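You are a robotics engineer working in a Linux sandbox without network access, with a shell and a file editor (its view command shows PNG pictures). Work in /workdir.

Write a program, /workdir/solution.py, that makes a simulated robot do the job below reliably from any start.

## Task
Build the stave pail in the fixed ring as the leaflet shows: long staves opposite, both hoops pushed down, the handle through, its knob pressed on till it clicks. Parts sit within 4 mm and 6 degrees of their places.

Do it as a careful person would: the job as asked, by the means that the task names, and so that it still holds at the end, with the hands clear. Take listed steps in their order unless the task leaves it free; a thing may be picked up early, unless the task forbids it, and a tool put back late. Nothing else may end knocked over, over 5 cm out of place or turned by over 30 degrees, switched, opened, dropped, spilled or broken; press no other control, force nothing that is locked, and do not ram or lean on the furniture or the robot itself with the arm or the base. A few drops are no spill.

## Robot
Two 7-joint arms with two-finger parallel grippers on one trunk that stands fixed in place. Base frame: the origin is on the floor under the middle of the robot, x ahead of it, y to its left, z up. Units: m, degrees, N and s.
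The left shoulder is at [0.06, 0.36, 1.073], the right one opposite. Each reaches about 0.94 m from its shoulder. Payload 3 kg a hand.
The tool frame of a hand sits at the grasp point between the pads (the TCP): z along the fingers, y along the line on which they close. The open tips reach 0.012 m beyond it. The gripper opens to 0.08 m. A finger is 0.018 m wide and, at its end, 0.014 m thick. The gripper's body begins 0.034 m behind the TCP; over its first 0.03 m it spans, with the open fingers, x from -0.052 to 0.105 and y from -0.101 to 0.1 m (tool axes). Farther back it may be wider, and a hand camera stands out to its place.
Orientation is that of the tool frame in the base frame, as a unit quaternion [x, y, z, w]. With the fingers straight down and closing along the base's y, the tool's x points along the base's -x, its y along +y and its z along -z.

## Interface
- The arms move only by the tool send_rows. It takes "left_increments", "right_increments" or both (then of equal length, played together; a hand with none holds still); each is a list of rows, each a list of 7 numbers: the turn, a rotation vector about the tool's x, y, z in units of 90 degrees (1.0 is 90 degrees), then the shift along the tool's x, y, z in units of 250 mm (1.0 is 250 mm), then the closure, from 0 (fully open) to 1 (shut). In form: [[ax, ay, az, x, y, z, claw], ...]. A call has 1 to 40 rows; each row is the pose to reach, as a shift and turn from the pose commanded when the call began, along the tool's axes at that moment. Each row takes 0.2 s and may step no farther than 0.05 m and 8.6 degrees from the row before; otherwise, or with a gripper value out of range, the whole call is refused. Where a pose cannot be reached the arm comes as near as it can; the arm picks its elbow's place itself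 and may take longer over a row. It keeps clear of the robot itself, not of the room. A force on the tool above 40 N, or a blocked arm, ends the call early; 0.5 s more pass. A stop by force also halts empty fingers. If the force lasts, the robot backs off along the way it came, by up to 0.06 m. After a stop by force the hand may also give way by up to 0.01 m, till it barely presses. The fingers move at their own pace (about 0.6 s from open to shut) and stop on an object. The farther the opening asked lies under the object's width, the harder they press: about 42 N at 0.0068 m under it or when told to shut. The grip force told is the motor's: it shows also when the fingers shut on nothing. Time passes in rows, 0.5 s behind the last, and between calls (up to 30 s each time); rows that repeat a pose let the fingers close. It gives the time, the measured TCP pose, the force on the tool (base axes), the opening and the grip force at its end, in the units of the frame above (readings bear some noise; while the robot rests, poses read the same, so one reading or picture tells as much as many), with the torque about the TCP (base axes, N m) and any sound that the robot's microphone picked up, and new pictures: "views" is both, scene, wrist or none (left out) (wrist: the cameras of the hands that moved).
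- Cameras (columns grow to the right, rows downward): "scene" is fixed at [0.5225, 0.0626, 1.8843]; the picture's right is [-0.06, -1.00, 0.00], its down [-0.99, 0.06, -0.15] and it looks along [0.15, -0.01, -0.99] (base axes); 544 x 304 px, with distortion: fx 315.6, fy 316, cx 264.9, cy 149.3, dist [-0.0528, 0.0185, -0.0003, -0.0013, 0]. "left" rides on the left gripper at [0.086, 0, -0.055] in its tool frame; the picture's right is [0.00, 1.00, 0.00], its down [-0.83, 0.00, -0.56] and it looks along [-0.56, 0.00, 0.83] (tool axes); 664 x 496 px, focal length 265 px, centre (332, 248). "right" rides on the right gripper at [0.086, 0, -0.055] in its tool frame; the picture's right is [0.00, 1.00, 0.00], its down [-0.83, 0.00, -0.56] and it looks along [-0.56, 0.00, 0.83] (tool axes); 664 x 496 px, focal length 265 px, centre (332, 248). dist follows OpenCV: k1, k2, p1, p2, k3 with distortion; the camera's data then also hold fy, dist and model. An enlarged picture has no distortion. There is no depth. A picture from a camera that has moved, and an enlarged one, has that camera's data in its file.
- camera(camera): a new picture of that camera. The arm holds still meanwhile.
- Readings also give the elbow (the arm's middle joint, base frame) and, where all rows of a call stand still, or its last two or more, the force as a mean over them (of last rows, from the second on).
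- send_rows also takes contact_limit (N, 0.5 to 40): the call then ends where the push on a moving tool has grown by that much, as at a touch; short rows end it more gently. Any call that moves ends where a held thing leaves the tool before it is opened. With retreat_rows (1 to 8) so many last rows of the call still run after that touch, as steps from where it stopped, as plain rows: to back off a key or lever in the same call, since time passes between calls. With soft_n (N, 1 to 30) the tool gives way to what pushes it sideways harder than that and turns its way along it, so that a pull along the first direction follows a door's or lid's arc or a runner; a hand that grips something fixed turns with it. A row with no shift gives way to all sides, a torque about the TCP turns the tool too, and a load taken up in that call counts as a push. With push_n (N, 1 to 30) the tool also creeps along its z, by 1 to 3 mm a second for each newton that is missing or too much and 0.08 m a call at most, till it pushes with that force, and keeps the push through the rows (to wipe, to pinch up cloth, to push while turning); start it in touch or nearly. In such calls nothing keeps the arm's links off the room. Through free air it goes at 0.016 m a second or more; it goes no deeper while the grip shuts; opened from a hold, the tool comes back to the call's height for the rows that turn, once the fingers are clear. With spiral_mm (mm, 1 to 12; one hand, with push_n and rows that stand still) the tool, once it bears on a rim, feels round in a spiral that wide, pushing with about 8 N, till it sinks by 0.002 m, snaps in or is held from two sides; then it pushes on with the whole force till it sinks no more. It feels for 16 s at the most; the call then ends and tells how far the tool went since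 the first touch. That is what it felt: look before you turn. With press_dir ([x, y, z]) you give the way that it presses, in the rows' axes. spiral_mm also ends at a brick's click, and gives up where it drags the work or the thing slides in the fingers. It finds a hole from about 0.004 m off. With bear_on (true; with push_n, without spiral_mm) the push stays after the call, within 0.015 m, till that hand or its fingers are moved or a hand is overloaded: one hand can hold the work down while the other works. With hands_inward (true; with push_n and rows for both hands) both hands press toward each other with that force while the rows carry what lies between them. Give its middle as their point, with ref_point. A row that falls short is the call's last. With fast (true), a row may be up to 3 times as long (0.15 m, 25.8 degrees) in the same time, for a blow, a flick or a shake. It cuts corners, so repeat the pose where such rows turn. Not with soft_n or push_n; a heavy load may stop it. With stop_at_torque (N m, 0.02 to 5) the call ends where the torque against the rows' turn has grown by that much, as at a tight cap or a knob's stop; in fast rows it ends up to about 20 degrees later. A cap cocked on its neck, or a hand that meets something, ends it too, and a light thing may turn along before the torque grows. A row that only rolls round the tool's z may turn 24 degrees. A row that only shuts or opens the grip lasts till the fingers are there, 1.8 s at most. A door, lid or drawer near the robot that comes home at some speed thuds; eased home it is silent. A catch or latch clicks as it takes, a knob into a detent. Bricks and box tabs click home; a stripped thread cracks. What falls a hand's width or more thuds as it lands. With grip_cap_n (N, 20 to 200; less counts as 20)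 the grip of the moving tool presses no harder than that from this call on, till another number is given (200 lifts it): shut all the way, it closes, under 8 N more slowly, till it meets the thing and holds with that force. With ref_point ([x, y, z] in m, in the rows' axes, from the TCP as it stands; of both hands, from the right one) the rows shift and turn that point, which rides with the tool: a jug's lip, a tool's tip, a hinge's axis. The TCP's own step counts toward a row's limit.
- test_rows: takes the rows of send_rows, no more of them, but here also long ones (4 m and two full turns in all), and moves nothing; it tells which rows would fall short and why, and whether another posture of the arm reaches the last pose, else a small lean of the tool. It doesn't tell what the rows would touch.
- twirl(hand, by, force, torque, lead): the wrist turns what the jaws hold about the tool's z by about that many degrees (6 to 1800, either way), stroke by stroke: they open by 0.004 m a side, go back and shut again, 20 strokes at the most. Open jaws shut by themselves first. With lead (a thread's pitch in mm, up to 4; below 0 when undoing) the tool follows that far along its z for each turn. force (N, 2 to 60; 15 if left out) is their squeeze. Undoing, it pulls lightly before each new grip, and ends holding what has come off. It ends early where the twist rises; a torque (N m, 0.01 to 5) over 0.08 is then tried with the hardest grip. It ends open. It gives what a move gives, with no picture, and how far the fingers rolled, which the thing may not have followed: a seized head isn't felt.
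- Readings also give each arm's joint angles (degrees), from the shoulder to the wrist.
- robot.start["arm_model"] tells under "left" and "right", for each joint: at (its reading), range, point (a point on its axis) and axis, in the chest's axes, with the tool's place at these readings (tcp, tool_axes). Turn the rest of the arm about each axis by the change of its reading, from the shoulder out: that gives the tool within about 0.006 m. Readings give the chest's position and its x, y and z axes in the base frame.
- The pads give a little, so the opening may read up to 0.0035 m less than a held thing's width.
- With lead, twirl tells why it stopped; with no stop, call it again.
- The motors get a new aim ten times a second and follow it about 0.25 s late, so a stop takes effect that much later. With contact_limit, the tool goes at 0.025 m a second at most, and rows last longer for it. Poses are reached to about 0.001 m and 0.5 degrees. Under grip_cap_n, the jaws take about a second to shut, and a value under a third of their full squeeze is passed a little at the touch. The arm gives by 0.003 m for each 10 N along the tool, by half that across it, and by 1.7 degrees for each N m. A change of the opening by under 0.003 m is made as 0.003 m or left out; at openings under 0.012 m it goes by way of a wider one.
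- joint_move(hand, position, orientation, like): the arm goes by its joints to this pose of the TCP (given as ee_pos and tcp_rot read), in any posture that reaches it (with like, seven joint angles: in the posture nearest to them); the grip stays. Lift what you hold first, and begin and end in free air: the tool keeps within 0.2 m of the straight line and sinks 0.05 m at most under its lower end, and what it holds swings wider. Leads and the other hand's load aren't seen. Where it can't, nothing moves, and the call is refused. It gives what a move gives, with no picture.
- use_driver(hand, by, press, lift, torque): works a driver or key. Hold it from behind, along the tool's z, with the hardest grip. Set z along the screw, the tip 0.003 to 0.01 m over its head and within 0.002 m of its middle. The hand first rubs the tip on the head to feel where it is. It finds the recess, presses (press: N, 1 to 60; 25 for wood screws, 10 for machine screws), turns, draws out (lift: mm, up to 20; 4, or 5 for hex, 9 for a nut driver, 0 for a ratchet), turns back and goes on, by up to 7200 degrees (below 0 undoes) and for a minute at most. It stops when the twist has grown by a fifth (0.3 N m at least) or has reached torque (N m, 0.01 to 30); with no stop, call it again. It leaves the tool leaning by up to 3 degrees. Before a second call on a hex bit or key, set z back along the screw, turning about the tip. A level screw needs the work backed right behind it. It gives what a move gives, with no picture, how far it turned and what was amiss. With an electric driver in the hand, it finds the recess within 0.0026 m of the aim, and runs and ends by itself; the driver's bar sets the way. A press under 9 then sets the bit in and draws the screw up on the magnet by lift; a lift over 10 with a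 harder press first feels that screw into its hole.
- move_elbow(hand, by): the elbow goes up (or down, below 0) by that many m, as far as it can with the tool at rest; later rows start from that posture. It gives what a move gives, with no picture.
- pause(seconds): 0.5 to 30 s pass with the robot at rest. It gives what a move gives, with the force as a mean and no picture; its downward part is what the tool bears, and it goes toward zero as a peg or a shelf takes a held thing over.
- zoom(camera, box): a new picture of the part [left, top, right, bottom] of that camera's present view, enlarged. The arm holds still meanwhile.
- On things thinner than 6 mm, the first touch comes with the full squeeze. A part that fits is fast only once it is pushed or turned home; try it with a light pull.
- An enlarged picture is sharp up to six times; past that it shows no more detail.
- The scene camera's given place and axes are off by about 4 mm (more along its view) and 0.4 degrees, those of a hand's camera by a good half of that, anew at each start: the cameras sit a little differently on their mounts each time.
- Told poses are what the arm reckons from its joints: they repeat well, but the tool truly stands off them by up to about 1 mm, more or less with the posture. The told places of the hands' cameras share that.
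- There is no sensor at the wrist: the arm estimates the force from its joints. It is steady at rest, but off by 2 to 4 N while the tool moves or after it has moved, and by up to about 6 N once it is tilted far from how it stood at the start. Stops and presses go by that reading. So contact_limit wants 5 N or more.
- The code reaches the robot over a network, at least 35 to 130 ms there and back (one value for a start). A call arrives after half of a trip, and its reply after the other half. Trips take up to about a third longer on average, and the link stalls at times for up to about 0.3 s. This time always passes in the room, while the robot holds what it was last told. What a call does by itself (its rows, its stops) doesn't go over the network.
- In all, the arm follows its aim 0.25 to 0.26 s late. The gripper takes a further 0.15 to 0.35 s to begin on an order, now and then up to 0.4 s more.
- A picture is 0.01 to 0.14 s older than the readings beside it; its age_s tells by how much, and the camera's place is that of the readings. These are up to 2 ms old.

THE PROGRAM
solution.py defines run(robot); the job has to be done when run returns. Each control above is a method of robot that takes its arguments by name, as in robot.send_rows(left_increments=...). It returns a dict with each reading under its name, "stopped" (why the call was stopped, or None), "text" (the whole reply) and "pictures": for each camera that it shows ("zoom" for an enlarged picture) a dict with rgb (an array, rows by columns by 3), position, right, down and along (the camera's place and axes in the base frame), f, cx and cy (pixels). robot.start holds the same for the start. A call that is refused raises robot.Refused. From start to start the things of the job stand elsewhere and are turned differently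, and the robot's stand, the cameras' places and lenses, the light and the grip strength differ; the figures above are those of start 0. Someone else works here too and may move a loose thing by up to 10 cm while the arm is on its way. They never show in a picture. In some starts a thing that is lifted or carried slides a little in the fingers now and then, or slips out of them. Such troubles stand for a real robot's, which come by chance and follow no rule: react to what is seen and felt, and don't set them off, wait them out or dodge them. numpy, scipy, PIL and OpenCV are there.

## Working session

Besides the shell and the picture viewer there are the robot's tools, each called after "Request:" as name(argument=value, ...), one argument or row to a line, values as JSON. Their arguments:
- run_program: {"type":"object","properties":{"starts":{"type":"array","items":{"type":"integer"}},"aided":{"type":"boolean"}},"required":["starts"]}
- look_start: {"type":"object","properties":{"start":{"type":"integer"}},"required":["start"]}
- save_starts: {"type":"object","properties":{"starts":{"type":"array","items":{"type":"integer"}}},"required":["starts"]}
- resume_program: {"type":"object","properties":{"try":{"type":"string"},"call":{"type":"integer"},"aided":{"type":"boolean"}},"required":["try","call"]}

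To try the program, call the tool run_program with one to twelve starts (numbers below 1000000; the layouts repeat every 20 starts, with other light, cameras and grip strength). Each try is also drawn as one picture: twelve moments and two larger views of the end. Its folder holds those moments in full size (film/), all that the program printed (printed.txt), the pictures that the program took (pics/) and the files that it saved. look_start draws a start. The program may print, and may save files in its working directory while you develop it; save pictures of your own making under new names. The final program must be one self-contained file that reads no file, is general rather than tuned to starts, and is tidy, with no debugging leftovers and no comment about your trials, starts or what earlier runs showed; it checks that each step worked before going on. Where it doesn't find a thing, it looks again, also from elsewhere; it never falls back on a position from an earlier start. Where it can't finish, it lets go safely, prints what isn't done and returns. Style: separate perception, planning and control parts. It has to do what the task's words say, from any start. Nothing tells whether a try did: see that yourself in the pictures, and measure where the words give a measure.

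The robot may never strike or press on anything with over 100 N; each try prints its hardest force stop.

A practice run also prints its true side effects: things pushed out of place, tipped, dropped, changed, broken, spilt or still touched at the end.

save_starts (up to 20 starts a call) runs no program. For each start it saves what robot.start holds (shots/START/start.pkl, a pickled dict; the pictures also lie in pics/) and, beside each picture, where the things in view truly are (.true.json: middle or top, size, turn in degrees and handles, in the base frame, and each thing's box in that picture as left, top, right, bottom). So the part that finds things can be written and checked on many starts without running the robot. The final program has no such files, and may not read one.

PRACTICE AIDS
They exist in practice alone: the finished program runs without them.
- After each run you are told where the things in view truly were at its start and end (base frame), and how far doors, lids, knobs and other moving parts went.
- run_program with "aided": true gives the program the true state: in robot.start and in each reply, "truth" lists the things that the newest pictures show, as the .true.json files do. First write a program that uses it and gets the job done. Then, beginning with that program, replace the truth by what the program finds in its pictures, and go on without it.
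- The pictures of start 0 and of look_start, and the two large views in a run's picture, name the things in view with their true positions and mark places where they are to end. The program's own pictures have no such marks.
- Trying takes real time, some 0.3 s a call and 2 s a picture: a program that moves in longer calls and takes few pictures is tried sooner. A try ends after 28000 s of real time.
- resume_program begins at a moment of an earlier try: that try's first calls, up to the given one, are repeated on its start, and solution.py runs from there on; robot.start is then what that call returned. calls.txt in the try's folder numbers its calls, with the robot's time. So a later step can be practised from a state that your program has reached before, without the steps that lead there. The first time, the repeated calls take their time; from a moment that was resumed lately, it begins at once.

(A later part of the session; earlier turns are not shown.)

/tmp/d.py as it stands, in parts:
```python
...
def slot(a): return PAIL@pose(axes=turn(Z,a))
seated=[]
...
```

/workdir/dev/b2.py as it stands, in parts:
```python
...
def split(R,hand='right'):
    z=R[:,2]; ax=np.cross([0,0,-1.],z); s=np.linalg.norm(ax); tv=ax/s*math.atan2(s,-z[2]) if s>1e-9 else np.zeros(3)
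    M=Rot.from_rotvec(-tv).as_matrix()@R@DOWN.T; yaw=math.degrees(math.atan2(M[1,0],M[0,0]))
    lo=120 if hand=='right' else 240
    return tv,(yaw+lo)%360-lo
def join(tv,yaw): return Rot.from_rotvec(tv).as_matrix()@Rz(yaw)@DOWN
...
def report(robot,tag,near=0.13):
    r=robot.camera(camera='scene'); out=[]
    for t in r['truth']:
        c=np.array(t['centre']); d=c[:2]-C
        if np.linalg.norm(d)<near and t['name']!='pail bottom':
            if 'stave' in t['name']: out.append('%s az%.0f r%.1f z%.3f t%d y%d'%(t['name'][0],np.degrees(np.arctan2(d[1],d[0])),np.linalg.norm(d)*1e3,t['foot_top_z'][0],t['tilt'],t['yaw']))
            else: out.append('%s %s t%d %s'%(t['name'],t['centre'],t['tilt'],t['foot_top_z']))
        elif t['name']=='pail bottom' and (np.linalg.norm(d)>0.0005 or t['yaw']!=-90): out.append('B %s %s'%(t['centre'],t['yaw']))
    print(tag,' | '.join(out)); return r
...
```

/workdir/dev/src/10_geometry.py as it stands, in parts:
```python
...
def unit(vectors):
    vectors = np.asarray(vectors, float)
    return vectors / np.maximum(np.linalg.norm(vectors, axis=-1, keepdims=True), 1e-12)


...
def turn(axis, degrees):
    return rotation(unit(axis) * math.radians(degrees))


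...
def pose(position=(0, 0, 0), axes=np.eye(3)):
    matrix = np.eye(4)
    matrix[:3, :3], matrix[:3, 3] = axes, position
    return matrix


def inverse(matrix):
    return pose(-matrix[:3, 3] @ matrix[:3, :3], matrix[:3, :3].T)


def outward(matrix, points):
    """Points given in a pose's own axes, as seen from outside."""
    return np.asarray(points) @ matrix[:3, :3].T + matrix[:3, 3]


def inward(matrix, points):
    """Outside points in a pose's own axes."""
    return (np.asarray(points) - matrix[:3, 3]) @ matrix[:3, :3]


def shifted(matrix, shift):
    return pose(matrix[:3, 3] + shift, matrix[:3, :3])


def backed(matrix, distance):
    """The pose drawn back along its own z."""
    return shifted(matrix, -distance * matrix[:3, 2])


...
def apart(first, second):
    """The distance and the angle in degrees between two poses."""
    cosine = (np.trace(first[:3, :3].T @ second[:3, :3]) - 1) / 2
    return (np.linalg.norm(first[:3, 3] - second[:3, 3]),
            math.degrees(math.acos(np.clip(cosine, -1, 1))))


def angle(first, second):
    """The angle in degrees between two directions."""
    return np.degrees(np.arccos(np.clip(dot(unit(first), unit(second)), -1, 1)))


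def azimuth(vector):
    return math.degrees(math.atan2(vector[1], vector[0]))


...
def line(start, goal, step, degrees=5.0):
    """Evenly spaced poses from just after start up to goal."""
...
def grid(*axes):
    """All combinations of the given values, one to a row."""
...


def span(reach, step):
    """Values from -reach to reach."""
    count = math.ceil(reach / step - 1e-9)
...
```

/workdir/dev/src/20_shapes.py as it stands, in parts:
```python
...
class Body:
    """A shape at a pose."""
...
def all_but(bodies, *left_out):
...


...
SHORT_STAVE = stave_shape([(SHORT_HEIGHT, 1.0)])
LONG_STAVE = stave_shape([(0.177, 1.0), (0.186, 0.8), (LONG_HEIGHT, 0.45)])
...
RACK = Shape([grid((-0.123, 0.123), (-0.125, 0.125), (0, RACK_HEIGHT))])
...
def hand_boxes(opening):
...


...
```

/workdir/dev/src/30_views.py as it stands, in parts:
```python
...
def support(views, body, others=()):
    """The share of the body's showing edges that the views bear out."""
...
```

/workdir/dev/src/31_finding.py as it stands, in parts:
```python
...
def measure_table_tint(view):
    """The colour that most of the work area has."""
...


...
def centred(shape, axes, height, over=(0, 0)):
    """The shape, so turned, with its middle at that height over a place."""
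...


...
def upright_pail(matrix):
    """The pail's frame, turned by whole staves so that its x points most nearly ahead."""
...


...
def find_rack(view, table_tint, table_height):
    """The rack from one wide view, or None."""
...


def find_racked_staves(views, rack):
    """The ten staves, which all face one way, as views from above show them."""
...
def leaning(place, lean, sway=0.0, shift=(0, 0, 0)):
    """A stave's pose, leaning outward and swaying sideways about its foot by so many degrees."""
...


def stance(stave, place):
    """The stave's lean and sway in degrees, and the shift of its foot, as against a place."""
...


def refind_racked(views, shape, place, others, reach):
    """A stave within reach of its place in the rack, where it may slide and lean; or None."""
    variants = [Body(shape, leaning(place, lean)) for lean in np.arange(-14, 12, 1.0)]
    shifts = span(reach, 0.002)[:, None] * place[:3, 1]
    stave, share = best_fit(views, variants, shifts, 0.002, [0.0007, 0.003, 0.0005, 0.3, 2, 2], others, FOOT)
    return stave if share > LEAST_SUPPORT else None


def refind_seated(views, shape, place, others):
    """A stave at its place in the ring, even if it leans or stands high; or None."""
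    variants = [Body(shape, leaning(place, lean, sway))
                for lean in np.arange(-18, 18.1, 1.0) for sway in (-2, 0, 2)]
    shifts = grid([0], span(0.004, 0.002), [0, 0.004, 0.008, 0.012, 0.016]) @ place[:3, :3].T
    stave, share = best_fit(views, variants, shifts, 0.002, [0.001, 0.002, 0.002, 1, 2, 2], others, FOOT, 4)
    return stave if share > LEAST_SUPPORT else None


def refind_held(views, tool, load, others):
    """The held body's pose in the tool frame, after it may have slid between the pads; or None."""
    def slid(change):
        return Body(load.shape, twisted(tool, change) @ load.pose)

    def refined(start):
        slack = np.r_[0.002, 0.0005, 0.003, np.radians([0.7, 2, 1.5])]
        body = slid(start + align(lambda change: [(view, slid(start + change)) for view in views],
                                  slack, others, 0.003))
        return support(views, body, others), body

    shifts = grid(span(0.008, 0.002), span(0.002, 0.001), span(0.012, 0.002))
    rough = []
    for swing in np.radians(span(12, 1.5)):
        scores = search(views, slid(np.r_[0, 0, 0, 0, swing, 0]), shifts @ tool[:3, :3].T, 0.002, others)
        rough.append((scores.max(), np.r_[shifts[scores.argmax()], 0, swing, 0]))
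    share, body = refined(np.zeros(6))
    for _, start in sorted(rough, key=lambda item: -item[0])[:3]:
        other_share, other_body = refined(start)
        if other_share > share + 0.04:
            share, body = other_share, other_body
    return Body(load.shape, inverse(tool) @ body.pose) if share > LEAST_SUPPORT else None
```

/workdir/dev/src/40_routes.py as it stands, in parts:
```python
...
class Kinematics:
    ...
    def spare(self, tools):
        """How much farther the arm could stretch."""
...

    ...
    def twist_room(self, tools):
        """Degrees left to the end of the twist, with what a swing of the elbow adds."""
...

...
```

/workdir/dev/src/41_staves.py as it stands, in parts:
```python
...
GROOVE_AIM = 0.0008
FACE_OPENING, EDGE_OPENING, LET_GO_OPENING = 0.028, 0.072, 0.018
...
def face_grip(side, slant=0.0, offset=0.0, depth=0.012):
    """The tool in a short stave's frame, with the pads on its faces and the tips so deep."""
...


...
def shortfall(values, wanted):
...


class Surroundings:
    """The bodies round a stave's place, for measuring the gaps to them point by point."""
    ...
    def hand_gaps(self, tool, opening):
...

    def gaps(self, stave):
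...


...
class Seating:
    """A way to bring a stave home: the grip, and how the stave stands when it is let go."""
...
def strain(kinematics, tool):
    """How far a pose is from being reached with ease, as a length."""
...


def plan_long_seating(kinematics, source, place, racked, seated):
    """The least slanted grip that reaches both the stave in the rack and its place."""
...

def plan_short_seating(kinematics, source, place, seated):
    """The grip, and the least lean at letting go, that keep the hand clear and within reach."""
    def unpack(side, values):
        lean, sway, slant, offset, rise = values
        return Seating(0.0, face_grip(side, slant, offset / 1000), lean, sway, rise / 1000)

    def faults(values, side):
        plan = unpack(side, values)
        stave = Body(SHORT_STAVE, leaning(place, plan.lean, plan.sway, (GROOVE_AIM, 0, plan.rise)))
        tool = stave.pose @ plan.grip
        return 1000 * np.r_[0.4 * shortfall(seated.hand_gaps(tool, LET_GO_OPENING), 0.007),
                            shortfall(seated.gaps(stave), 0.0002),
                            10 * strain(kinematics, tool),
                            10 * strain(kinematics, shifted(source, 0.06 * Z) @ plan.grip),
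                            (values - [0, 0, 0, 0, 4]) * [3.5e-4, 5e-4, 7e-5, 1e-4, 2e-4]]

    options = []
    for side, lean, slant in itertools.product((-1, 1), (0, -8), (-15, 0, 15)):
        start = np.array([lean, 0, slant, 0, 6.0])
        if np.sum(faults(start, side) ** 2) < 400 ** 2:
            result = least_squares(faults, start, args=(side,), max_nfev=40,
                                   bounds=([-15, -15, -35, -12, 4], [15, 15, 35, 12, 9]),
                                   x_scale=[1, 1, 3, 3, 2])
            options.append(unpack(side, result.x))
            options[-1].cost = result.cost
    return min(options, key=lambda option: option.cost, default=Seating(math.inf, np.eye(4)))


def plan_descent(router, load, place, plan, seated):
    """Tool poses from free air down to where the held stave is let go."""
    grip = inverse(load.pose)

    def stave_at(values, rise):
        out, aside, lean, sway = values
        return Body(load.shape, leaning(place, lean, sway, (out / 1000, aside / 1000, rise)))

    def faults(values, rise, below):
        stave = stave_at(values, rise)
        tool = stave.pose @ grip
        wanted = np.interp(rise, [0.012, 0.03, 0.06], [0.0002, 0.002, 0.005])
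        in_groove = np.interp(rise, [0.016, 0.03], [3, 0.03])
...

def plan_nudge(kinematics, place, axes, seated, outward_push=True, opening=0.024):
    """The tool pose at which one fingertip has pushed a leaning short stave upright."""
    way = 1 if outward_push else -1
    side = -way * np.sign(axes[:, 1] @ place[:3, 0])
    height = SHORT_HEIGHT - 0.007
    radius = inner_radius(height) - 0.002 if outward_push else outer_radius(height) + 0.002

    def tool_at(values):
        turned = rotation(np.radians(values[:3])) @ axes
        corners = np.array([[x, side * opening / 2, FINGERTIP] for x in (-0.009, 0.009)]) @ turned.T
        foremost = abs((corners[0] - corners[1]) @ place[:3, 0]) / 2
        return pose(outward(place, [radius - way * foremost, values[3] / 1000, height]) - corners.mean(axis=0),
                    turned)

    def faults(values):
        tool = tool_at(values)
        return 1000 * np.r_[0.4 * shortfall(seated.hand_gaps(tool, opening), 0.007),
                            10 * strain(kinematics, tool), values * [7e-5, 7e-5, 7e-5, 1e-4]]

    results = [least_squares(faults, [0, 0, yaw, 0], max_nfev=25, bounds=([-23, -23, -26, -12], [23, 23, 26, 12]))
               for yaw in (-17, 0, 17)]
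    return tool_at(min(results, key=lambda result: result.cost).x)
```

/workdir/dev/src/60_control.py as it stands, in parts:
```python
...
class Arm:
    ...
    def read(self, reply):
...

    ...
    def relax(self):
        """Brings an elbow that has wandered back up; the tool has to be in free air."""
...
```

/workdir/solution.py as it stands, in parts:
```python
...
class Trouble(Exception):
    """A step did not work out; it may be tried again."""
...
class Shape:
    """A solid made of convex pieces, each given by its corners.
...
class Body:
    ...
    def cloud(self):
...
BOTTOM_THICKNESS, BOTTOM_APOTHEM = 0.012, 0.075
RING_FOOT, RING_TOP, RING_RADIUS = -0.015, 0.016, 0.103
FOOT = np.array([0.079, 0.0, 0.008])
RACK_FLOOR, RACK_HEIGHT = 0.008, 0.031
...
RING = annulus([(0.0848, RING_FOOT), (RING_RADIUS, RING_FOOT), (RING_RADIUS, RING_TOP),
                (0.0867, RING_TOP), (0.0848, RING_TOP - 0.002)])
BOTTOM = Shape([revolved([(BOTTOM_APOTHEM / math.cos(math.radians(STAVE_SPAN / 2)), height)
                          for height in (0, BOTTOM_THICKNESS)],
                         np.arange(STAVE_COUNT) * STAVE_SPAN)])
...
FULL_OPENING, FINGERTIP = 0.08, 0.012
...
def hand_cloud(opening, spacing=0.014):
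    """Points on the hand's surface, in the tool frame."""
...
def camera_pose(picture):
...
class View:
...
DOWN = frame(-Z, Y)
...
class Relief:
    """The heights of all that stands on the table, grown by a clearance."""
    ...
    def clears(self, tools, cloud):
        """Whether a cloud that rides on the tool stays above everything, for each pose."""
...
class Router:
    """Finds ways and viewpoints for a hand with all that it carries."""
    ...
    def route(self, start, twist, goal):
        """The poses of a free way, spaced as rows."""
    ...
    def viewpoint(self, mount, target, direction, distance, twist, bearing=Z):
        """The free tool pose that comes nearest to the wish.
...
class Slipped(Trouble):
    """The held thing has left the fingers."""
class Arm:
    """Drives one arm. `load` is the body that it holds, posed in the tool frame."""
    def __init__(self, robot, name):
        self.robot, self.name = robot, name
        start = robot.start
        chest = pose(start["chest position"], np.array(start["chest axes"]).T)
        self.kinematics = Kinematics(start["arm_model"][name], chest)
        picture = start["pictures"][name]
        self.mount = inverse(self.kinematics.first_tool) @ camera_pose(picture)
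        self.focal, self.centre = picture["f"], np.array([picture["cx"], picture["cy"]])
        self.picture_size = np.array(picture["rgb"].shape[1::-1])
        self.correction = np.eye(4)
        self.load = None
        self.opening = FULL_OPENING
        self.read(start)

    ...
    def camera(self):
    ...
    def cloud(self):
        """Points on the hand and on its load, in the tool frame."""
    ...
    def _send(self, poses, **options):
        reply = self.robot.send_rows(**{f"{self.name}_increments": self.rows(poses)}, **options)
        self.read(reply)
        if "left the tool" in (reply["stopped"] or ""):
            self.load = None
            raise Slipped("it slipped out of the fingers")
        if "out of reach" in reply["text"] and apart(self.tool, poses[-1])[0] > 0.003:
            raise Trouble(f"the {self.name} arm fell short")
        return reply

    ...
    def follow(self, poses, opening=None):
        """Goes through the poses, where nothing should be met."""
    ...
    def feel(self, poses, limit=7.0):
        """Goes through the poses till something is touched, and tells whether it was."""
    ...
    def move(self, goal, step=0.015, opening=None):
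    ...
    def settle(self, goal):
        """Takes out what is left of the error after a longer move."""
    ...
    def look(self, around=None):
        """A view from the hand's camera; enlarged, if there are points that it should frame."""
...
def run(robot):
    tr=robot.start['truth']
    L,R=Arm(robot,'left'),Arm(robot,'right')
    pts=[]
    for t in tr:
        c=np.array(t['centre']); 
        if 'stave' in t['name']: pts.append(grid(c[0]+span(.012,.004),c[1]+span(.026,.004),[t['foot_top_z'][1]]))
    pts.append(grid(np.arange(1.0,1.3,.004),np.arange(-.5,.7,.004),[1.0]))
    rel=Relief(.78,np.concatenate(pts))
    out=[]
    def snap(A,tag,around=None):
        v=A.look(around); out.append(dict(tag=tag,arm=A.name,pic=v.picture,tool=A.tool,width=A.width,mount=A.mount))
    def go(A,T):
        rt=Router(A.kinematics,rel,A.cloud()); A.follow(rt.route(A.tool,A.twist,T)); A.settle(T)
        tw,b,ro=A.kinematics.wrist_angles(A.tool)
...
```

```bash
cd /workdir; cat > /tmp/e.py <<'EOF'
exec(open('/tmp/d.py').read().split('for az in(-90')[0])
from scipy.optimize import differential_evolution as de
def parts(T,w,P):
    b=hand_boxes(w); be=np.abs(inward(T,P)[:,None]-b.mean(1))-(b[:,1]-b[:,0])/2
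    return (np.linalg.norm(np.maximum(be,0),axis=2)+np.minimum(be.max(2),0)).min(0)*1e3
az=int(sys.argv[1]); seated[:]=[Body(LONG_STAVE,slot(a)) for a in(90,-90)]+[Body(SHORT_STAVE,slot(a)) for a in eval(sys.argv[2])]
S=Surroundings(seated,slot(az)); k=K['left']
for side in(-1,1):
 for ml in eval(sys.argv[3]):
  def ev(v):
    b=Body(SHORT_STAVE,leaning(slot(az),v[0],v[1],(.0008,0,.009))); T=b.pose@face_grip(side,v[2],v[3]/1e3,.010); return T,S.hand_gaps(T,.016).min()*1e3,S.gaps(b).min()*1e3,k.spare(T)*1e3,k.twist_room(T)
  def f(v):
    T,h,g,s,r=ev(v); return -h+5*max(0-g,0)+10*max(4-s,0)+max(-r,0)
  r=de(f,[(-ml,2),(-8,8),(-30,30),(-12,12)],popsize=8,maxiter=35,seed=1,polish=False); T,*e=ev(r.x); print(az,side,r.x,np.array(e),parts(T,.016,S.tops).round())
EOF
python3 /tmp/e.py -54 "()" "(7,10,14)" > /tmp/o2 & python3 /tmp/e.py 54 "(-54,-18,18)" "(3,8)";  python3 /tmp/e.py 54 "(-54,)" "(6,10)"; wait; cat /tmp/o2
```

```text
54 -1 [  2.     0.95 -15.88  -3.02] [-5.95  0.2  32.73 12.81] [-6. -6. 10. -6. 79. 37. 34.  4. 11.  6. 13. 18. 15.]
54 -1 [  2.     0.31 -14.51  -3.91] [-5.96  0.68 31.06 13.2 ] [-5. -5. 11. -6. 78. 38. 35.  5. 10.  6. 14. 18. 15.]
54 1 [ -1.14   0.02  -5.43 -11.1 ] [  3.39   0.02   4.22 137.13] [ 8.  3. 17. 47. 12.  9. 40.  6. 21. 20.  3. 20. 18.]
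54 1 [ -1.12   0.    -5.33 -11.03] [  3.4    0.03   4.01 137.03] [ 8.  3. 17. 47. 12.  9. 40.  6. 21. 20.  3. 20. 18.]
54 -1 [  2.     6.76 -21.33   9.5 ] [-5.76  0.   31.98 12.73] [-6. -6. 11. -6. 86. 38. 35. 14. 10.  6. 21. 18. 15.]
54 -1 [ -9.51   5.91 -14.58  -7.97] [-5.54  0.48 20.77 20.29] [-6.  8. 14. -6. 66. 57. 34. 38. 36. 36. 31. 27. 24.]
54 1 [ -1.56   1.74  -8.14 -11.94] [  6.39   0.65   4.07 137.02] [11.  7. 16. 50.  8.  6. 38. 28. 26. 23. 27. 24. 22.]
54 1 [ -3.19   7.83 -12.83   2.12] [  6.22   0.08   4.01 136.2 ] [ 7.  6. 16. 50.  6.  6. 39. 26. 23. 21. 26. 24. 23.]
-54 -1 [-6.7  -5.22 13.9   2.62] [ 2.16  0.45  4.05 57.68] [ 2.  2. 13. 47.  9.  2. 34. 29. 27. 26. 24. 21. 18.]
-54 -1 [-6.73 -7.47 16.3  -1.88] [ 2.14  0.23  4.21 57.39] [ 2.  2. 13. 47.  9.  2. 34. 29. 27. 26. 24. 21. 18.]
-54 -1 [-13.99  -7.31  10.59 -11.63] [ 2.51  0.5  31.4  77.08] [ 3.  3. 19. 40. 15. 14. 28. 31. 34. 36. 15. 13. 11.]
-54 1 [ -2.36  -6.02  23.34 -10.24] [-10.36   0.21   4.07  93.65] [-10.  -8.   7. -10.  81.  32.  32.  14.  12.   8.  14.  10.   8.]
-54 1 [-9.99 -3.17 12.72 11.88] [-5.42  0.7  16.81 91.1 ] [-5.  6. 13. -5. 66. 56. 33. 29. 25. 22. 37. 36. 35.]
-54 1 [-14.    -4.31   6.11  -3.35] [-1.5   0.61 27.59 87.94] [-1.  2. 20. -1. 52. 53. 26. 17. 15. 14. 32. 35. 37.]
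```

```bash
cd /workdir/dev/src; python3 - <<'EOF'
p='41_staves.py'; s=open(p).read()
a=s.index('def plan_short_seating'); b=s.index('def plan_nudge')
s=s[:a]+'''def plan_short_seating(kinematics, source, place, seated):
    """The grip, and the least lean at letting go, that keep the hand clear and within reach."""
    def unpack(side, values):
        lean, sway, slant, offset, rise, depth = values
        return Seating(0.0, face_grip(side, slant, offset / 1000, depth / 1000), lean, sway, rise / 1000)

    def faults(values, side):
        plan = unpack(side, values)
        stave = Body(SHORT_STAVE, leaning(place, plan.lean, plan.sway, (GROOVE_AIM, 0, plan.rise)))
        tool = stave.pose @ plan.grip
        return np.r_[500 * shortfall(seated.hand_gaps(tool, LET_GO_OPENING), 0.007),
                     1000 * shortfall(seated.gaps(stave), 0.0002),
                     10000 * strain(kinematics, tool),
                     10000 * strain(kinematics, shifted(source, 0.06 * Z) @ plan.grip),
                     (values - [0, 0, 0, 0, 3, 13]) * [0.35, 0.5, 0.07, 0.1, 0.2, 0.6]]

    options = []
    for side, lean, slant in itertools.product((-1, 1), (0, -8), (-15, 0, 15)):
        start = np.array([lean, 0, slant, 0, 6.0, 12.0])
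        if np.linalg.norm(faults(start, side)) < 300:
            result = least_squares(faults, start, args=(side,), max_nfev=30, x_scale=[1, 1, 3, 3, 2, 2],
                                   bounds=([-12, -8, -30, -12, 3, 10], [5, 8, 30, 12, 9, 13]))
            options.append(unpack(side, result.x))
            options[-1].cost = result.cost
    return min(options, key=lambda option: option.cost, default=Seating(math.inf, np.eye(4)))


def plan_descent(router, load, place, plan, seated):
    """The held stave's poses from free air down to where it is let go."""
    grip = inverse(load.pose)

    def stave_at(values, rise):
        out, aside, lean, sway = values
        return Body(load.shape, leaning(place, lean, sway, (out / 1000, aside / 1000, rise)))

    def faults(values, rise, below):
        stave = stave_at(values, rise)
        tool = stave.pose @ grip
        wanted = np.interp(rise, [0.012, 0.03, 0.06], [0.0002, 0.002, 0.005])
        in_groove = np.interp(rise, [0.016, 0.03], [20, 0.03])
        return np.r_[500 * shortfall(seated.hand_gaps(tool, LET_GO_OPENING), 0.007),
                     np.interp(rise, [0.01, 0.03], [1000, 400]) * shortfall(seated.gaps(stave), wanted),
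                     10000 * strain(router.kinematics, tool),
                     (values - below) * [0.15, 0.15, 0.25, 0.25],
                     (values[:2] - [1000 * GROOVE_AIM, 0]) * in_groove, 0.05 * values[2:]]

    values, staves = np.array([1000 * GROOVE_AIM, 0, plan.lean, plan.sway]), []
    for rise in np.r_[np.arange(plan.rise, 0.036, 0.008), np.arange(0.045, 0.26, 0.015)]:
        values = least_squares(faults, values, args=(rise, values), max_nfev=25, x_scale=[2, 2, 1, 1]).x
        stave = stave_at(values, rise)
        tool = stave.pose @ grip
        if (router.kinematics.spare(tool) < 0.002 or seated.gaps(stave).min() < -0.002
                or seated.hand_gaps(tool, LET_GO_OPENING).min(initial=1.0) < -0.001):
            break
        staves.append(stave.pose)
        if rise > 0.04 and router.relief.clears(shifted(tool, -0.003 * Z), router.cloud):
            return staves[::-1]
    raise Trouble("as it is held, there is no way down to the stave's place")


'''+s[b:]
open(p,'w').write(s)
EOF
cat > 70_workshop.py <<'EOF'
# ======================================================================================
# The job: what is known of the table, and moves over it
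# ======================================================================================

ATTEMPTS = 6
PARKING = np.array([0.5, 0.45, 1.05])


class Workshop:
    """The two arms, and what has been seen of the table."""

    def __init__(self, robot):
        self.robot = robot
        self.left, self.right = self.arms = Arm(robot, "left"), Arm(robot, "right")
        self.floor = min(arm.tool[2, 3] for arm in self.arms) - 0.04
        self.tint = self.pail = self.rack = None
        self.base, self.racked, self.seated, self.fitted = [], [], [], []

    @property
    def table_height(self):
        return self.pail[2, 3] + RING_FOOT

    def bodies(self, *left_out):
        rack = [self.rack] if self.rack else []
        return all_but(self.base + rack + self.racked + self.seated + self.fitted, *left_out)

    def other(self, arm):
        return self.left if arm is self.right else self.right

    def router(self, arm):
        other = self.other(arm)
        clouds = [outward(other.tool, other.cloud()), *(body.cloud for body in self.bodies())]
        if self.pail is not None:
            behind = grid(np.arange(0, 0.3, 0.008), span(0.9, 0.008), [0])
            clouds.append(self.pail[:3, 3] + 0.2 * X + behind + 2 * behind[:, :1] * Z)
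        return Router(arm.kinematics, Relief(self.floor, np.concatenate(clouds)), arm.cloud())

    def travel(self, arm, goal, opening=None):
        """Takes the hand through free air to the goal."""
        if opening is not None and opening < arm.opening:
            arm.grip(opening)
        arm.opening = arm.opening if opening is None else opening
        self.get_clear(arm)
        arm.follow(self.router(arm).route(arm.tool, arm.twist, goal))
        arm.settle(goal)

    def get_clear(self, arm):
        """Draws a hand that stands among things up and back till it is in free air."""
        router = self.router(arm)
        if router.relief.clears(shifted(arm.tool, 0.003 * Z), router.cloud):
            return
        ways = [Z] if arm.load else [-arm.tool[:3, 2], unit(Z - arm.tool[:3, 2]), Z]
        for distance, way in itertools.product(np.arange(0.01, 0.2, 0.01), ways):
            goal = shifted(arm.tool, distance * way)
            if router.relief.clears(goal, router.cloud) and arm.kinematics.spare(goal) > 0:
                arm.move(goal)
                return

    def hover_over(self, arm, goal, opening, way=None, least=0.035):
        """The nearest pose in free air from which the goal is reached in a straight line."""
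        way = -goal[:3, 2] if way is None else way
        router = self.router(arm)
        for distance in np.arange(least, 0.2, 0.005):
            hover = shifted(goal, distance * way)
            if router.relief.clears(shifted(hover, -0.002 * Z), hand_cloud(opening)):
                return hover
        raise Trouble("there is no room for the hand")

    def park(self, arm):
        goal = pose(PARKING * [1, np.sign(arm.kinematics.shoulder[1]), 1], DOWN)
        if apart(arm.tool, goal)[0] > 0.01:
            self.travel(arm, goal)
            arm.relax()

    def view(self, arm, target, direction, distance, twist=None, around=None):
        """Looks at the target from as near to the wished viewpoint as the arm gets."""
        self.get_clear(arm)
        if not arm.load:
            arm.opening = FULL_OPENING
        twist = arm.twist if twist is None else twist
        self.travel(arm, self.router(arm).viewpoint(arm.mount, target, direction, distance, twist))
        return arm.look(around)

    def scene_view(self):
        picture = self.robot.camera(camera="scene")["pictures"]["scene"]
        return View(picture, camera_pose(picture))

    def wide_views(self, arm, target):
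        """Views of a stretch of table from one side after another, for as long as they are wanted."""
        home = unit((arm.kinematics.shoulder - target) * [1, 1, 0])
        for lean in (0.1 * home, 0.7 * home, 0.4 * (home + np.cross(Z, home)), 0.4 * (home - np.cross(Z, home))):
            yield self.view(arm, target, Z + lean, 0.42, 0)

    # ---------------------------------------------------------------- getting to know the table

    def survey(self):
        self.find_pail()
        for arm in self.arms:
            self.calibrate(arm)
        self.find_staves()

    def find_pail(self):
        self.park(self.right)
        middle = np.r_[WORK_AREA.mean(axis=0), TABLE_HEIGHTS.mean()]
        for view in self.wide_views(self.left, middle):
            self.tint = measure_table_tint(view)
            pail = find_pail(view, self.tint)
            if pail is not None:
                self.set_pail(pail)
                rack = find_rack(view, self.tint, self.table_height)
                if rack:
                    self.rack = rack
                    return
        raise Trouble("the ring and the rack were not found")

    def set_pail(self, pail):
        self.pail = pail
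        self.base = [Body(RING, pail), Body(BOTTOM, pail)]

    def calibrate(self, arm):
        """Measures the errors of the arm and its camera, by looking at the bottom from all round."""
        self.park(self.other(arm))
        self.floor = self.table_height + RACK_HEIGHT + 0.01
        tall = centred(Shape([RACK.cloud * [1.1, 1.1, 6.8]]), self.rack.pose[:3, :3],
                       self.table_height + 0.105, self.rack.middle)
        self.racked = [tall]
        target = outward(self.pail, BOTTOM_THICKNESS * Z)
        home = unit((arm.kinematics.shoulder - target) * [1, 1, 0])
        way = np.sign(arm.kinematics.twist_range.mean())
        side = way * np.cross(Z, home)
        views = [self.view(arm, target, Z + lean, distance, way * twist, self.base[0].cloud)
                 for lean, distance, twist in (
                     (home, 0.4, 0), (0.3 * home - 0.4 * side, 0.25, -85), (0.1 * home, 0.19, 0),
                     (0.8 * home, 0.2, 0), (0.3 * home + 0.4 * side, 0.25, 85), (0.2 * home, 0.33, 170))]
        pail, correction = calibrate(views, self.pail)
        if arm is self.left:
            self.set_pail(upright_pail(pail))
        arm.calibrate(self.pail[:3, 3] - pail[:3, 3], correction)

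    def find_staves(self):
        arm, views = self.right, []
        target = self.rack.middle + 0.11 * Z
        frame_points = self.racked[0].cloud
        for lean, twist in ((0 * X, 150), (0.3 * Y, 60), (0 * X, -20), (-0.5 * X, 0), (-0.4 * Y, 70)):
            views.append(self.view(arm, target, Z + lean, 0.28, twist, frame_points))
            rack = find_rack(views[-1], self.tint, self.table_height) if len(views) >= 3 else None
            if rack:
                try:
                    self.rack, self.racked = rack, find_racked_staves(views, rack)
                    self.floor = self.table_height + RACK_HEIGHT
                    return
                except Trouble as trouble:
                    print(f"{trouble}; looking again")
        raise Trouble("the staves were not found")

    # ---------------------------------------------------------------- holding things

    def take(self, arm, body, widths, lift=0.05):
        """Shuts the fingers on the body and lifts it."""
        arm.grip(0.0)
        if not widths[0] < arm.width < widths[1]:
            raise Trouble("the fingers did not close on it")
        arm.load = Body(body.shape, inverse(arm.tool) @ body.pose)
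        arm.move(shifted(arm.tool, lift * Z), 0.012)
        if arm.width < widths[0]:
            arm.load = None
            raise Slipped("it slipped out of the fingers")

    def check_load(self, arm, views=None):
        """Sees how the load lies in the hand by now."""
        views = views or [arm.look(outward(arm.tool, arm.load.cloud))]
        load = refind_held(views, arm.tool, arm.load, self.bodies())
        if load:
            arm.load = load
        return load is not None


EOF
cat > 71_stavework.py <<'EOF'
class StaveWork:
    """Brings the staves from the rack into the ring."""

    # The leaflet's order: the long ones, the far four, the near four.
    LONG_PLACES = (-90, 90)
    SHORT_PLACES = (-54, -18, 18, 54, 234, 126, 198, 162)

    def __init__(self, shop):
        self.shop = shop
        shorts = [stave for stave in shop.racked if stave.shape is SHORT_STAVE]
        self.handover = min(shorts, key=lambda stave: self.distance(shop.left, stave)).pose

    @staticmethod
    def distance(arm, body):
        return np.linalg.norm(body.middle - arm.kinematics.shoulder)

    def place(self, degrees):
        return self.shop.pail @ pose(axes=turn(Z, degrees))

    def racked(self, shape):
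        return [stave for stave in self.shop.racked if stave.shape is shape]

    def run(self):
        for degrees in self.LONG_PLACES:
            self.seat(self.place(degrees), self.choose_long)
        for degrees in self.SHORT_PLACES:
            self.seat(self.place(degrees), self.choose_short)

    def choose_long(self, place, seated):
        shop = self.shop
        stave = min(self.racked(LONG_STAVE), key=lambda body: body.middle[1])
        racked = Surroundings(all_but(shop.racked, stave), stave.pose)
        plans = {arm: plan_long_seating(arm.kinematics, stave.pose, place, racked, seated) for arm in shop.arms}
        arm = min(plans, key=lambda arm: plans[arm].cost)
        return arm, stave, plans[arm]

    def choose_short(self, place, seated):
        """The right arm takes staves as they stand; the left reaches only the handover place."""
        shop = self.shop
        stave = min(self.racked(SHORT_STAVE), key=lambda body: self.distance(shop.right, body))
        plan = plan_short_seating(shop.right.kinematics, stave.pose, place, seated)
        if plan.cost < 3:
            return shop.right, stave, plan
        other_plan = plan_short_seating(shop.left.kinematics, self.handover, place, seated)
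        if other_plan.cost > plan.cost:
            return shop.right, stave, plan
        return shop.left, self.hand_over(), other_plan

    def hand_over(self):
        """The stave at the handover place, after bringing one there if need be."""
        shop = self.shop
        for stave in self.racked(SHORT_STAVE):
            if np.linalg.norm(stave.middle - outward(self.handover, SHORT_STAVE.middle)) < 0.02:
                return stave
        stave = max(self.racked(SHORT_STAVE), key=lambda body: self.distance(shop.right, body))
        self.fetch(shop.right, stave, face_grip(1, depth=0.016))
        return self.put_in_rack(shop.right, self.handover)

    def seat(self, place, choose):
        shop = self.shop
        seated = Surroundings(shop.seated, place)
        arm, stave, plan = choose(place, seated)
        self.fetch(arm, stave, plan.grip)
        way = plan_descent(shop.router(arm), arm.load, place, plan, seated)
        self.lower(arm, way)
        self.let_go(arm, place, seated)
        shop.seated.append(Body(stave.shape, place))
        shop.get_clear(arm)
        refind_seated([arm.look(shop.seated[-1].cloud)], stave.shape, place, shop.bodies(shop.seated[-1]))

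    # ---------------------------------------------------------------- out of the rack

    def fetch(self, arm, stave, grip):
        """Takes a stave out of the rack, again and again if it slips back."""
        self.shop.park(self.shop.other(arm))
        for _ in range(ATTEMPTS):
            try:
                self.pick(arm, stave, grip)
                return
            except Trouble as trouble:
                print(f"Taking a stave: {trouble}")
                if arm.load:
                    raise
                if stave not in self.shop.racked:
                    self.shop.racked.append(stave)
                arm.grip(self.opening_for(stave.shape))
        raise Trouble("a stave could not be taken from the rack")

    @staticmethod
    def opening_for(shape):
        return EDGE_OPENING if shape is LONG_STAVE else FACE_OPENING

    def pick(self, arm, stave, grip):
        shop, opening = self.shop, self.opening_for(stave.shape)
        shop.travel(arm, shop.hover_over(arm, stave.pose @ grip, opening), opening)
        seen = refind_racked([arm.look(stave.cloud)], stave.shape, stave.pose, shop.bodies(stave), 0.012)
        if not seen:
            raise Trouble("it is not where it stood")
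        stave.pose = shifted(stave.pose, stance(seen, stave.pose)[2][1] * stave.pose[:3, 1])
        upright = stave.pose @ grip
        goal = pose((seen.pose @ grip)[:3, 3], upright[:3, :3])
        arm.move(backed(goal, 0.025))
        if arm.feel(line(arm.tool, goal, 0.005), 9):
            raise Trouble("the fingers met something")
        if abs(stance(seen, stave.pose)[0]) > 1.5:
            arm.move(upright, 0.004)
        shop.racked.remove(stave)
        shop.take(arm, stave, (0.038, 0.05) if stave.shape is LONG_STAVE else (0.007, 0.0125))
        shop.check_load(arm)

    def put_in_rack(self, arm, place):
        stave = Body(arm.load.shape, place)
        self.lower(arm, [leaning(place, 0, 0, (0.0005, 0, rise)) for rise in (0.06, 0.04, 0.002)])
        arm.grip(self.opening_for(stave.shape))
        arm.load = None
        self.shop.racked.append(stave)
        self.shop.get_clear(arm)
        return stave

    # ---------------------------------------------------------------- into a groove

    def lower(self, arm, way):
        """Brings the held stave down a way of poses, and feels its tongue into the groove."""
        def tools(poses, out=0.0):
            return [shifted(stave, out * way[-1][:3, 0]) @ inverse(arm.load.pose) for stave in poses]

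        self.shop.travel(arm, tools(way)[0])
        self.shop.check_load(arm)
        low = max(k for k, stave in enumerate(way) if stave[2, 3] > way[-1][2, 3] + 0.028)
        arm.follow(chained(arm.tool, tools(way[:low + 1]), 0.015))
        for out in (0, 0.0015, -0.0015, 0.003, -0.003):
            self.shop.check_load(arm)
            steps = tools(way[low:], out)
            arm.settle(steps[0])
            arm.feel(chained(arm.tool, steps[1:], 0.004))
            if arm.tool[2, 3] < steps[-1][2, 3] + 0.002:
                return
            print(f"The stave stands {1000 * (arm.tool[2, 3] - steps[-1][2, 3]):.0f} mm high; trying again")
            arm.move(steps[0], 0.008)
        raise Trouble("the stave's tongue does not find the groove")

    def let_go(self, arm, place, seated):
        stave = Body(arm.load.shape, arm.tool @ arm.load.pose)
        arm.load = None
        if stave.shape is LONG_STAVE:
            arm.grip(EDGE_OPENING)
        elif stance(stave, place)[0] > -3:
            arm.grip(LET_GO_OPENING)
        else:
            nudge = plan_nudge(arm.kinematics, place, arm.tool[:3, :3], seated)
            arm.grip(LET_GO_OPENING)
            arm.follow(line(arm.tool, nudge, 0.003, 2) + [nudge], 0.024)
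        arm.move(backed(arm.tool, 0.025), 0.008)


EOF
cat >> 10_geometry.py <<'EOF'
def chained(start, goals, step):
    """Evenly spaced poses through one goal after another."""
    return [between for first, second in zip([start, *goals], goals) for between in line(first, second, step)]


EOF
cat > ../dbg.py <<'EOF'


import pickle,sys,time as _time
np.set_printoptions(precision=1,suppress=True,linewidth=200)
LOG=[]; CALLS=[0]; QUIET=open('dbg.txt','w')
def say(*a): print('[%d]'%CALLS[0],*a,file=QUIET,flush=True)
class Spy:
    def __init__(s,r): s._r=r; s.start=r.start; s.Refused=r.Refused; s.truth=r.start.get('truth'); s.pic=None
    def __getattr__(s,n):
        f=getattr(s._r,n)
        def g(**kw):
            CALLS[0]+=1; r=f(**kw)
            if r.get('pictures'): s.truth=r.get('truth'); s.pic=list(r['pictures'].values())[0]
            for l in r['text'].split('\n'):
                if 'heard' in l or 'out of reach' in l: say('   ',l[:150])
            if r.get('stopped'): say('    STOP',r['stopped'][:90])
            return r
        return g
def near(truth,body):
    if not truth: return ''
    t=min(truth,key=lambda t:np.linalg.norm(np.array(t['centre'])-body.middle)); c=body.cloud
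    lo,hi=body.shape.cloud.min(0),body.shape.cloud.max(0)
    return 'vs truth %s tilt %s/%.1f'%((body.middle-t['centre'])*1e3,t['tilt'],angle(body.pose[:3,2],Z))
def spy(robot):
    R=Spy(robot); G=globals(); look=Arm.look
    def look2(s,around=None):
        v=look(s,around); v.rec=dict(pic=R.pic,cam=v.pose,tool=s.tool,width=s.width,truth=R.truth,call=CALLS[0],arm=s.name); return v
    Arm.look=look2
    def names(bs): return [(next((k for k,v in G.items() if v is b.shape),None),b.pose) for b in bs]
    def wrap(name,show):
        f=G[name]
        def g(views,*a):
            r=f(views,*a); t=getattr(views[0],'rec',{}).get('truth')
            LOG.append(dict(fn=name,views=[v.rec for v in views],args=[names(x) if isinstance(x,list) else names([x])[0] if isinstance(x,Body) else names([Body(x,0)])[0][0] if isinstance(x,Shape) else x for x in a],out=r and r.pose))
            say(name,'NONE' if r is None else show(r,views,t,*a)); return r
        G[name]=g
    def st(r,views,t,shape,place,others,*a):
        l,s,f=stance(r,place); return 'lean %.1f sway %.1f foot %s sup %.2f %s'%(l,s,f*1e3,support(views,r,others),near(t,r))
    def hd(r,views,t,tool,load,others):
        b=Body(r.shape,tool@r.pose); d=r.pose@inverse(load.pose); piv=FOOT if 'STAVE' in names([r])[0][0] else np.zeros(3)
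        return 'shift %s turn %s foot %s sup %.2f %s'%(d[:3,3]*1e3,np.degrees(Rotation.from_matrix(d[:3,:3]).as_rotvec()),(outward(r.pose,piv)-outward(load.pose,piv))*1e3,support(views,b,others),near(t,b))
    wrap('refind_racked',st); wrap('refind_seated',st); wrap('refind_held',hd)
    return R
def dump(): pickle.dump(LOG,open('log.pkl','wb'))
def state(shop):
    nm=lambda bs:[(next((k for k,v in globals().items() if v is b.shape),None),b.pose) for b in bs]
    return dict(arms=[(a.bias,a.correction,a.mount) for a in shop.arms],tint=shop.tint,pail=shop.pail,rack=shop.rack.pose,racked=nm(shop.racked),seated=nm(shop.seated),floor=shop.floor)
def report(R,tag,C=np.array([.81,.1])):
    r=R.camera(camera='scene'); out=[]
    for t in r.get('truth') or []:
        c=np.array(t['centre']); d=c[:2]-C
        if np.linalg.norm(d)<.13 and t['name']!='pail bottom':
            if 'stave' in t['name']: out.append('%s%.0f r%.0f z%.0f t%d'%(t['name'][0],np.degrees(np.arctan2(d[1],d[0])),np.linalg.norm(d)*1e3,t['foot_top_z'][0]*1e3-755,t['tilt']))
            else: out.append('%s %s t%d'%(t['name'],t['centre'],t['tilt']))
    say(tag,' | '.join(out))
EOF
cat > ../m1.py <<'EOF'
def run(robot):
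    R=spy(robot); shop=Workshop(R); t=_time.time()
    try:
        shop.survey(); say('survey',shop.pail[:3,3]*1e3,shop.right.bias*1e3,np.array([s.middle[:2] for s in shop.racked]).T*1e3); pickle.dump(state(shop),open('state.pkl','wb'))
        w=StaveWork(shop); seat=w.seat
        def seat2(place,choose): say('=== seat',round(azimuth(place[:3,0]))); seat(place,choose); report(R,'   ->')
        w.seat=seat2; w.run()
    finally: dump(); print('real',_time.time()-t)
EOF
cd /workdir; cat > dev/b.sh <<'EOF'
#!/bin/bash
cd /workdir; cat dev/src/[0-8]*.py dev/dbg.py "$@" > solution.py; python3 -c "import solution" && python3 -m pyflakes solution.py 2>/dev/null | head
EOF
chmod +x dev/b.sh; dev/b.sh dev/m1.py
```

```text
(no output)
```

Request:
run_program(
  starts=[1],
  aided=true,
)

```text
start 1: the program crashed; ended at 500 s after 364 calls; force stops 0; side effects: pail stave6 is still touched; picture: runs/024_start1/film.png
truly, at the start (base frame, m): long stave middle [0.854, -0.263, 0.843], turned -180.0 degrees; short stave middle [0.785, -0.18, 0.81], turned -180.0 degrees; short stave middle [0.785, -0.097, 0.81], turned -180.0 degrees; short stave middle [0.717, -0.263, 0.81], turned -180.0 degrees; short stave middle [0.717, -0.18, 0.81], turned -180.0 degrees; long stave middle [0.854, -0.097, 0.843], turned -180.0 degrees; short stave middle [0.717, -0.097, 0.81], turned -180.0 degrees; short stave middle [0.649, -0.263, 0.81], turned -180.0 degrees; short stave middle [0.649, -0.18, 0.81], turned -180.0 degrees; short stave middle [0.649, -0.097, 0.81], turned -180.0 degrees; broad hoop middle [0.87, 0.335, 0.749], turned -90.0 degrees; narrow hoop middle [0.688, 0.414, 0.746], turned -86.0 degrees; pail handle middle [0.644, 0.134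, 0.758], turned 0.0 degrees; handle knob middle [0.671, 0.014, 0.75], turned -19.0 degrees; pail bottom middle [0.81, 0.1, 0.761], turned -90.0 degrees
truly, at the end (base frame, m): long stave middle [0.808, 0.028, 0.85], turned -92.0 degrees; short stave middle [0.88, 0.12, 0.817], turned 17.0 degrees; short stave middle [0.879, 0.074, 0.817], turned -20.0 degrees; short stave middle [0.717, -0.263, 0.81], turned -180.0 degrees; short stave middle [0.717, -0.18, 0.81], turned -180.0 degrees; long stave middle [0.81, 0.172, 0.85], turned 90.0 degrees; short stave middle [0.649, -0.096, 0.86], turned -179.0 degrees; short stave middle [0.649, -0.263, 0.81], turned -180.0 degrees; short stave middle [0.649, -0.18, 0.81], turned -180.0 degrees; short stave middle [0.851, 0.038, 0.818], turned -56.0 degrees; broad hoop middle [0.87, 0.335, 0.749], turned -90.0 degrees; narrow hoop middle [0.688, 0.414, 0.746], turned -86.0 degrees; pail handle middle [0.644, 0.134, 0.758], turned 0.0 degrees; handle knob middle [0.671, 0.014, 0.75], turned -19.0 degrees; pail bottom middle [0.81, 0.1, 0.761], turned -90.0 degrees
The stave stands 3 mm high; trying again
The stave stands 18 mm high; trying again
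The stave stands 17 mm high; trying again
The stave stands 3 mm high; trying again
The stave stands 22 mm high; trying again
real 467.16265892982483
Traceback (most recent call last):
  File "solution.py", line 1634, in run
    w.seat=seat2; w.run()
                  ~~~~~^^
  File "solution.py", line 1444, in run
    self.seat(self.place(degrees), self.choose_short)
    ~~~~~~~~~^^^^^^^^^^^^^^^^^^^^^^^^^^^^^^^^^^^^^^^^
  File "solution.py", line 1633, in seat2
    def seat2(place,choose): say('=== seat',round(azimuth(place[:3,0]))); seat(place,choose); report(R,'   ->')
                                                                          ~~~~^^^^^^^^^^^^^^
  File "solution.py", line 1481, in seat
    way = plan_descent(shop.router(arm), arm.load, place, plan, seated)
  File "solution.py", line 1080, in plan_descent
    raise Trouble("as it is held, there is no way down to the stave's place")
<run_path>.Trouble: as it is held, there is no way down to the stave's place
```

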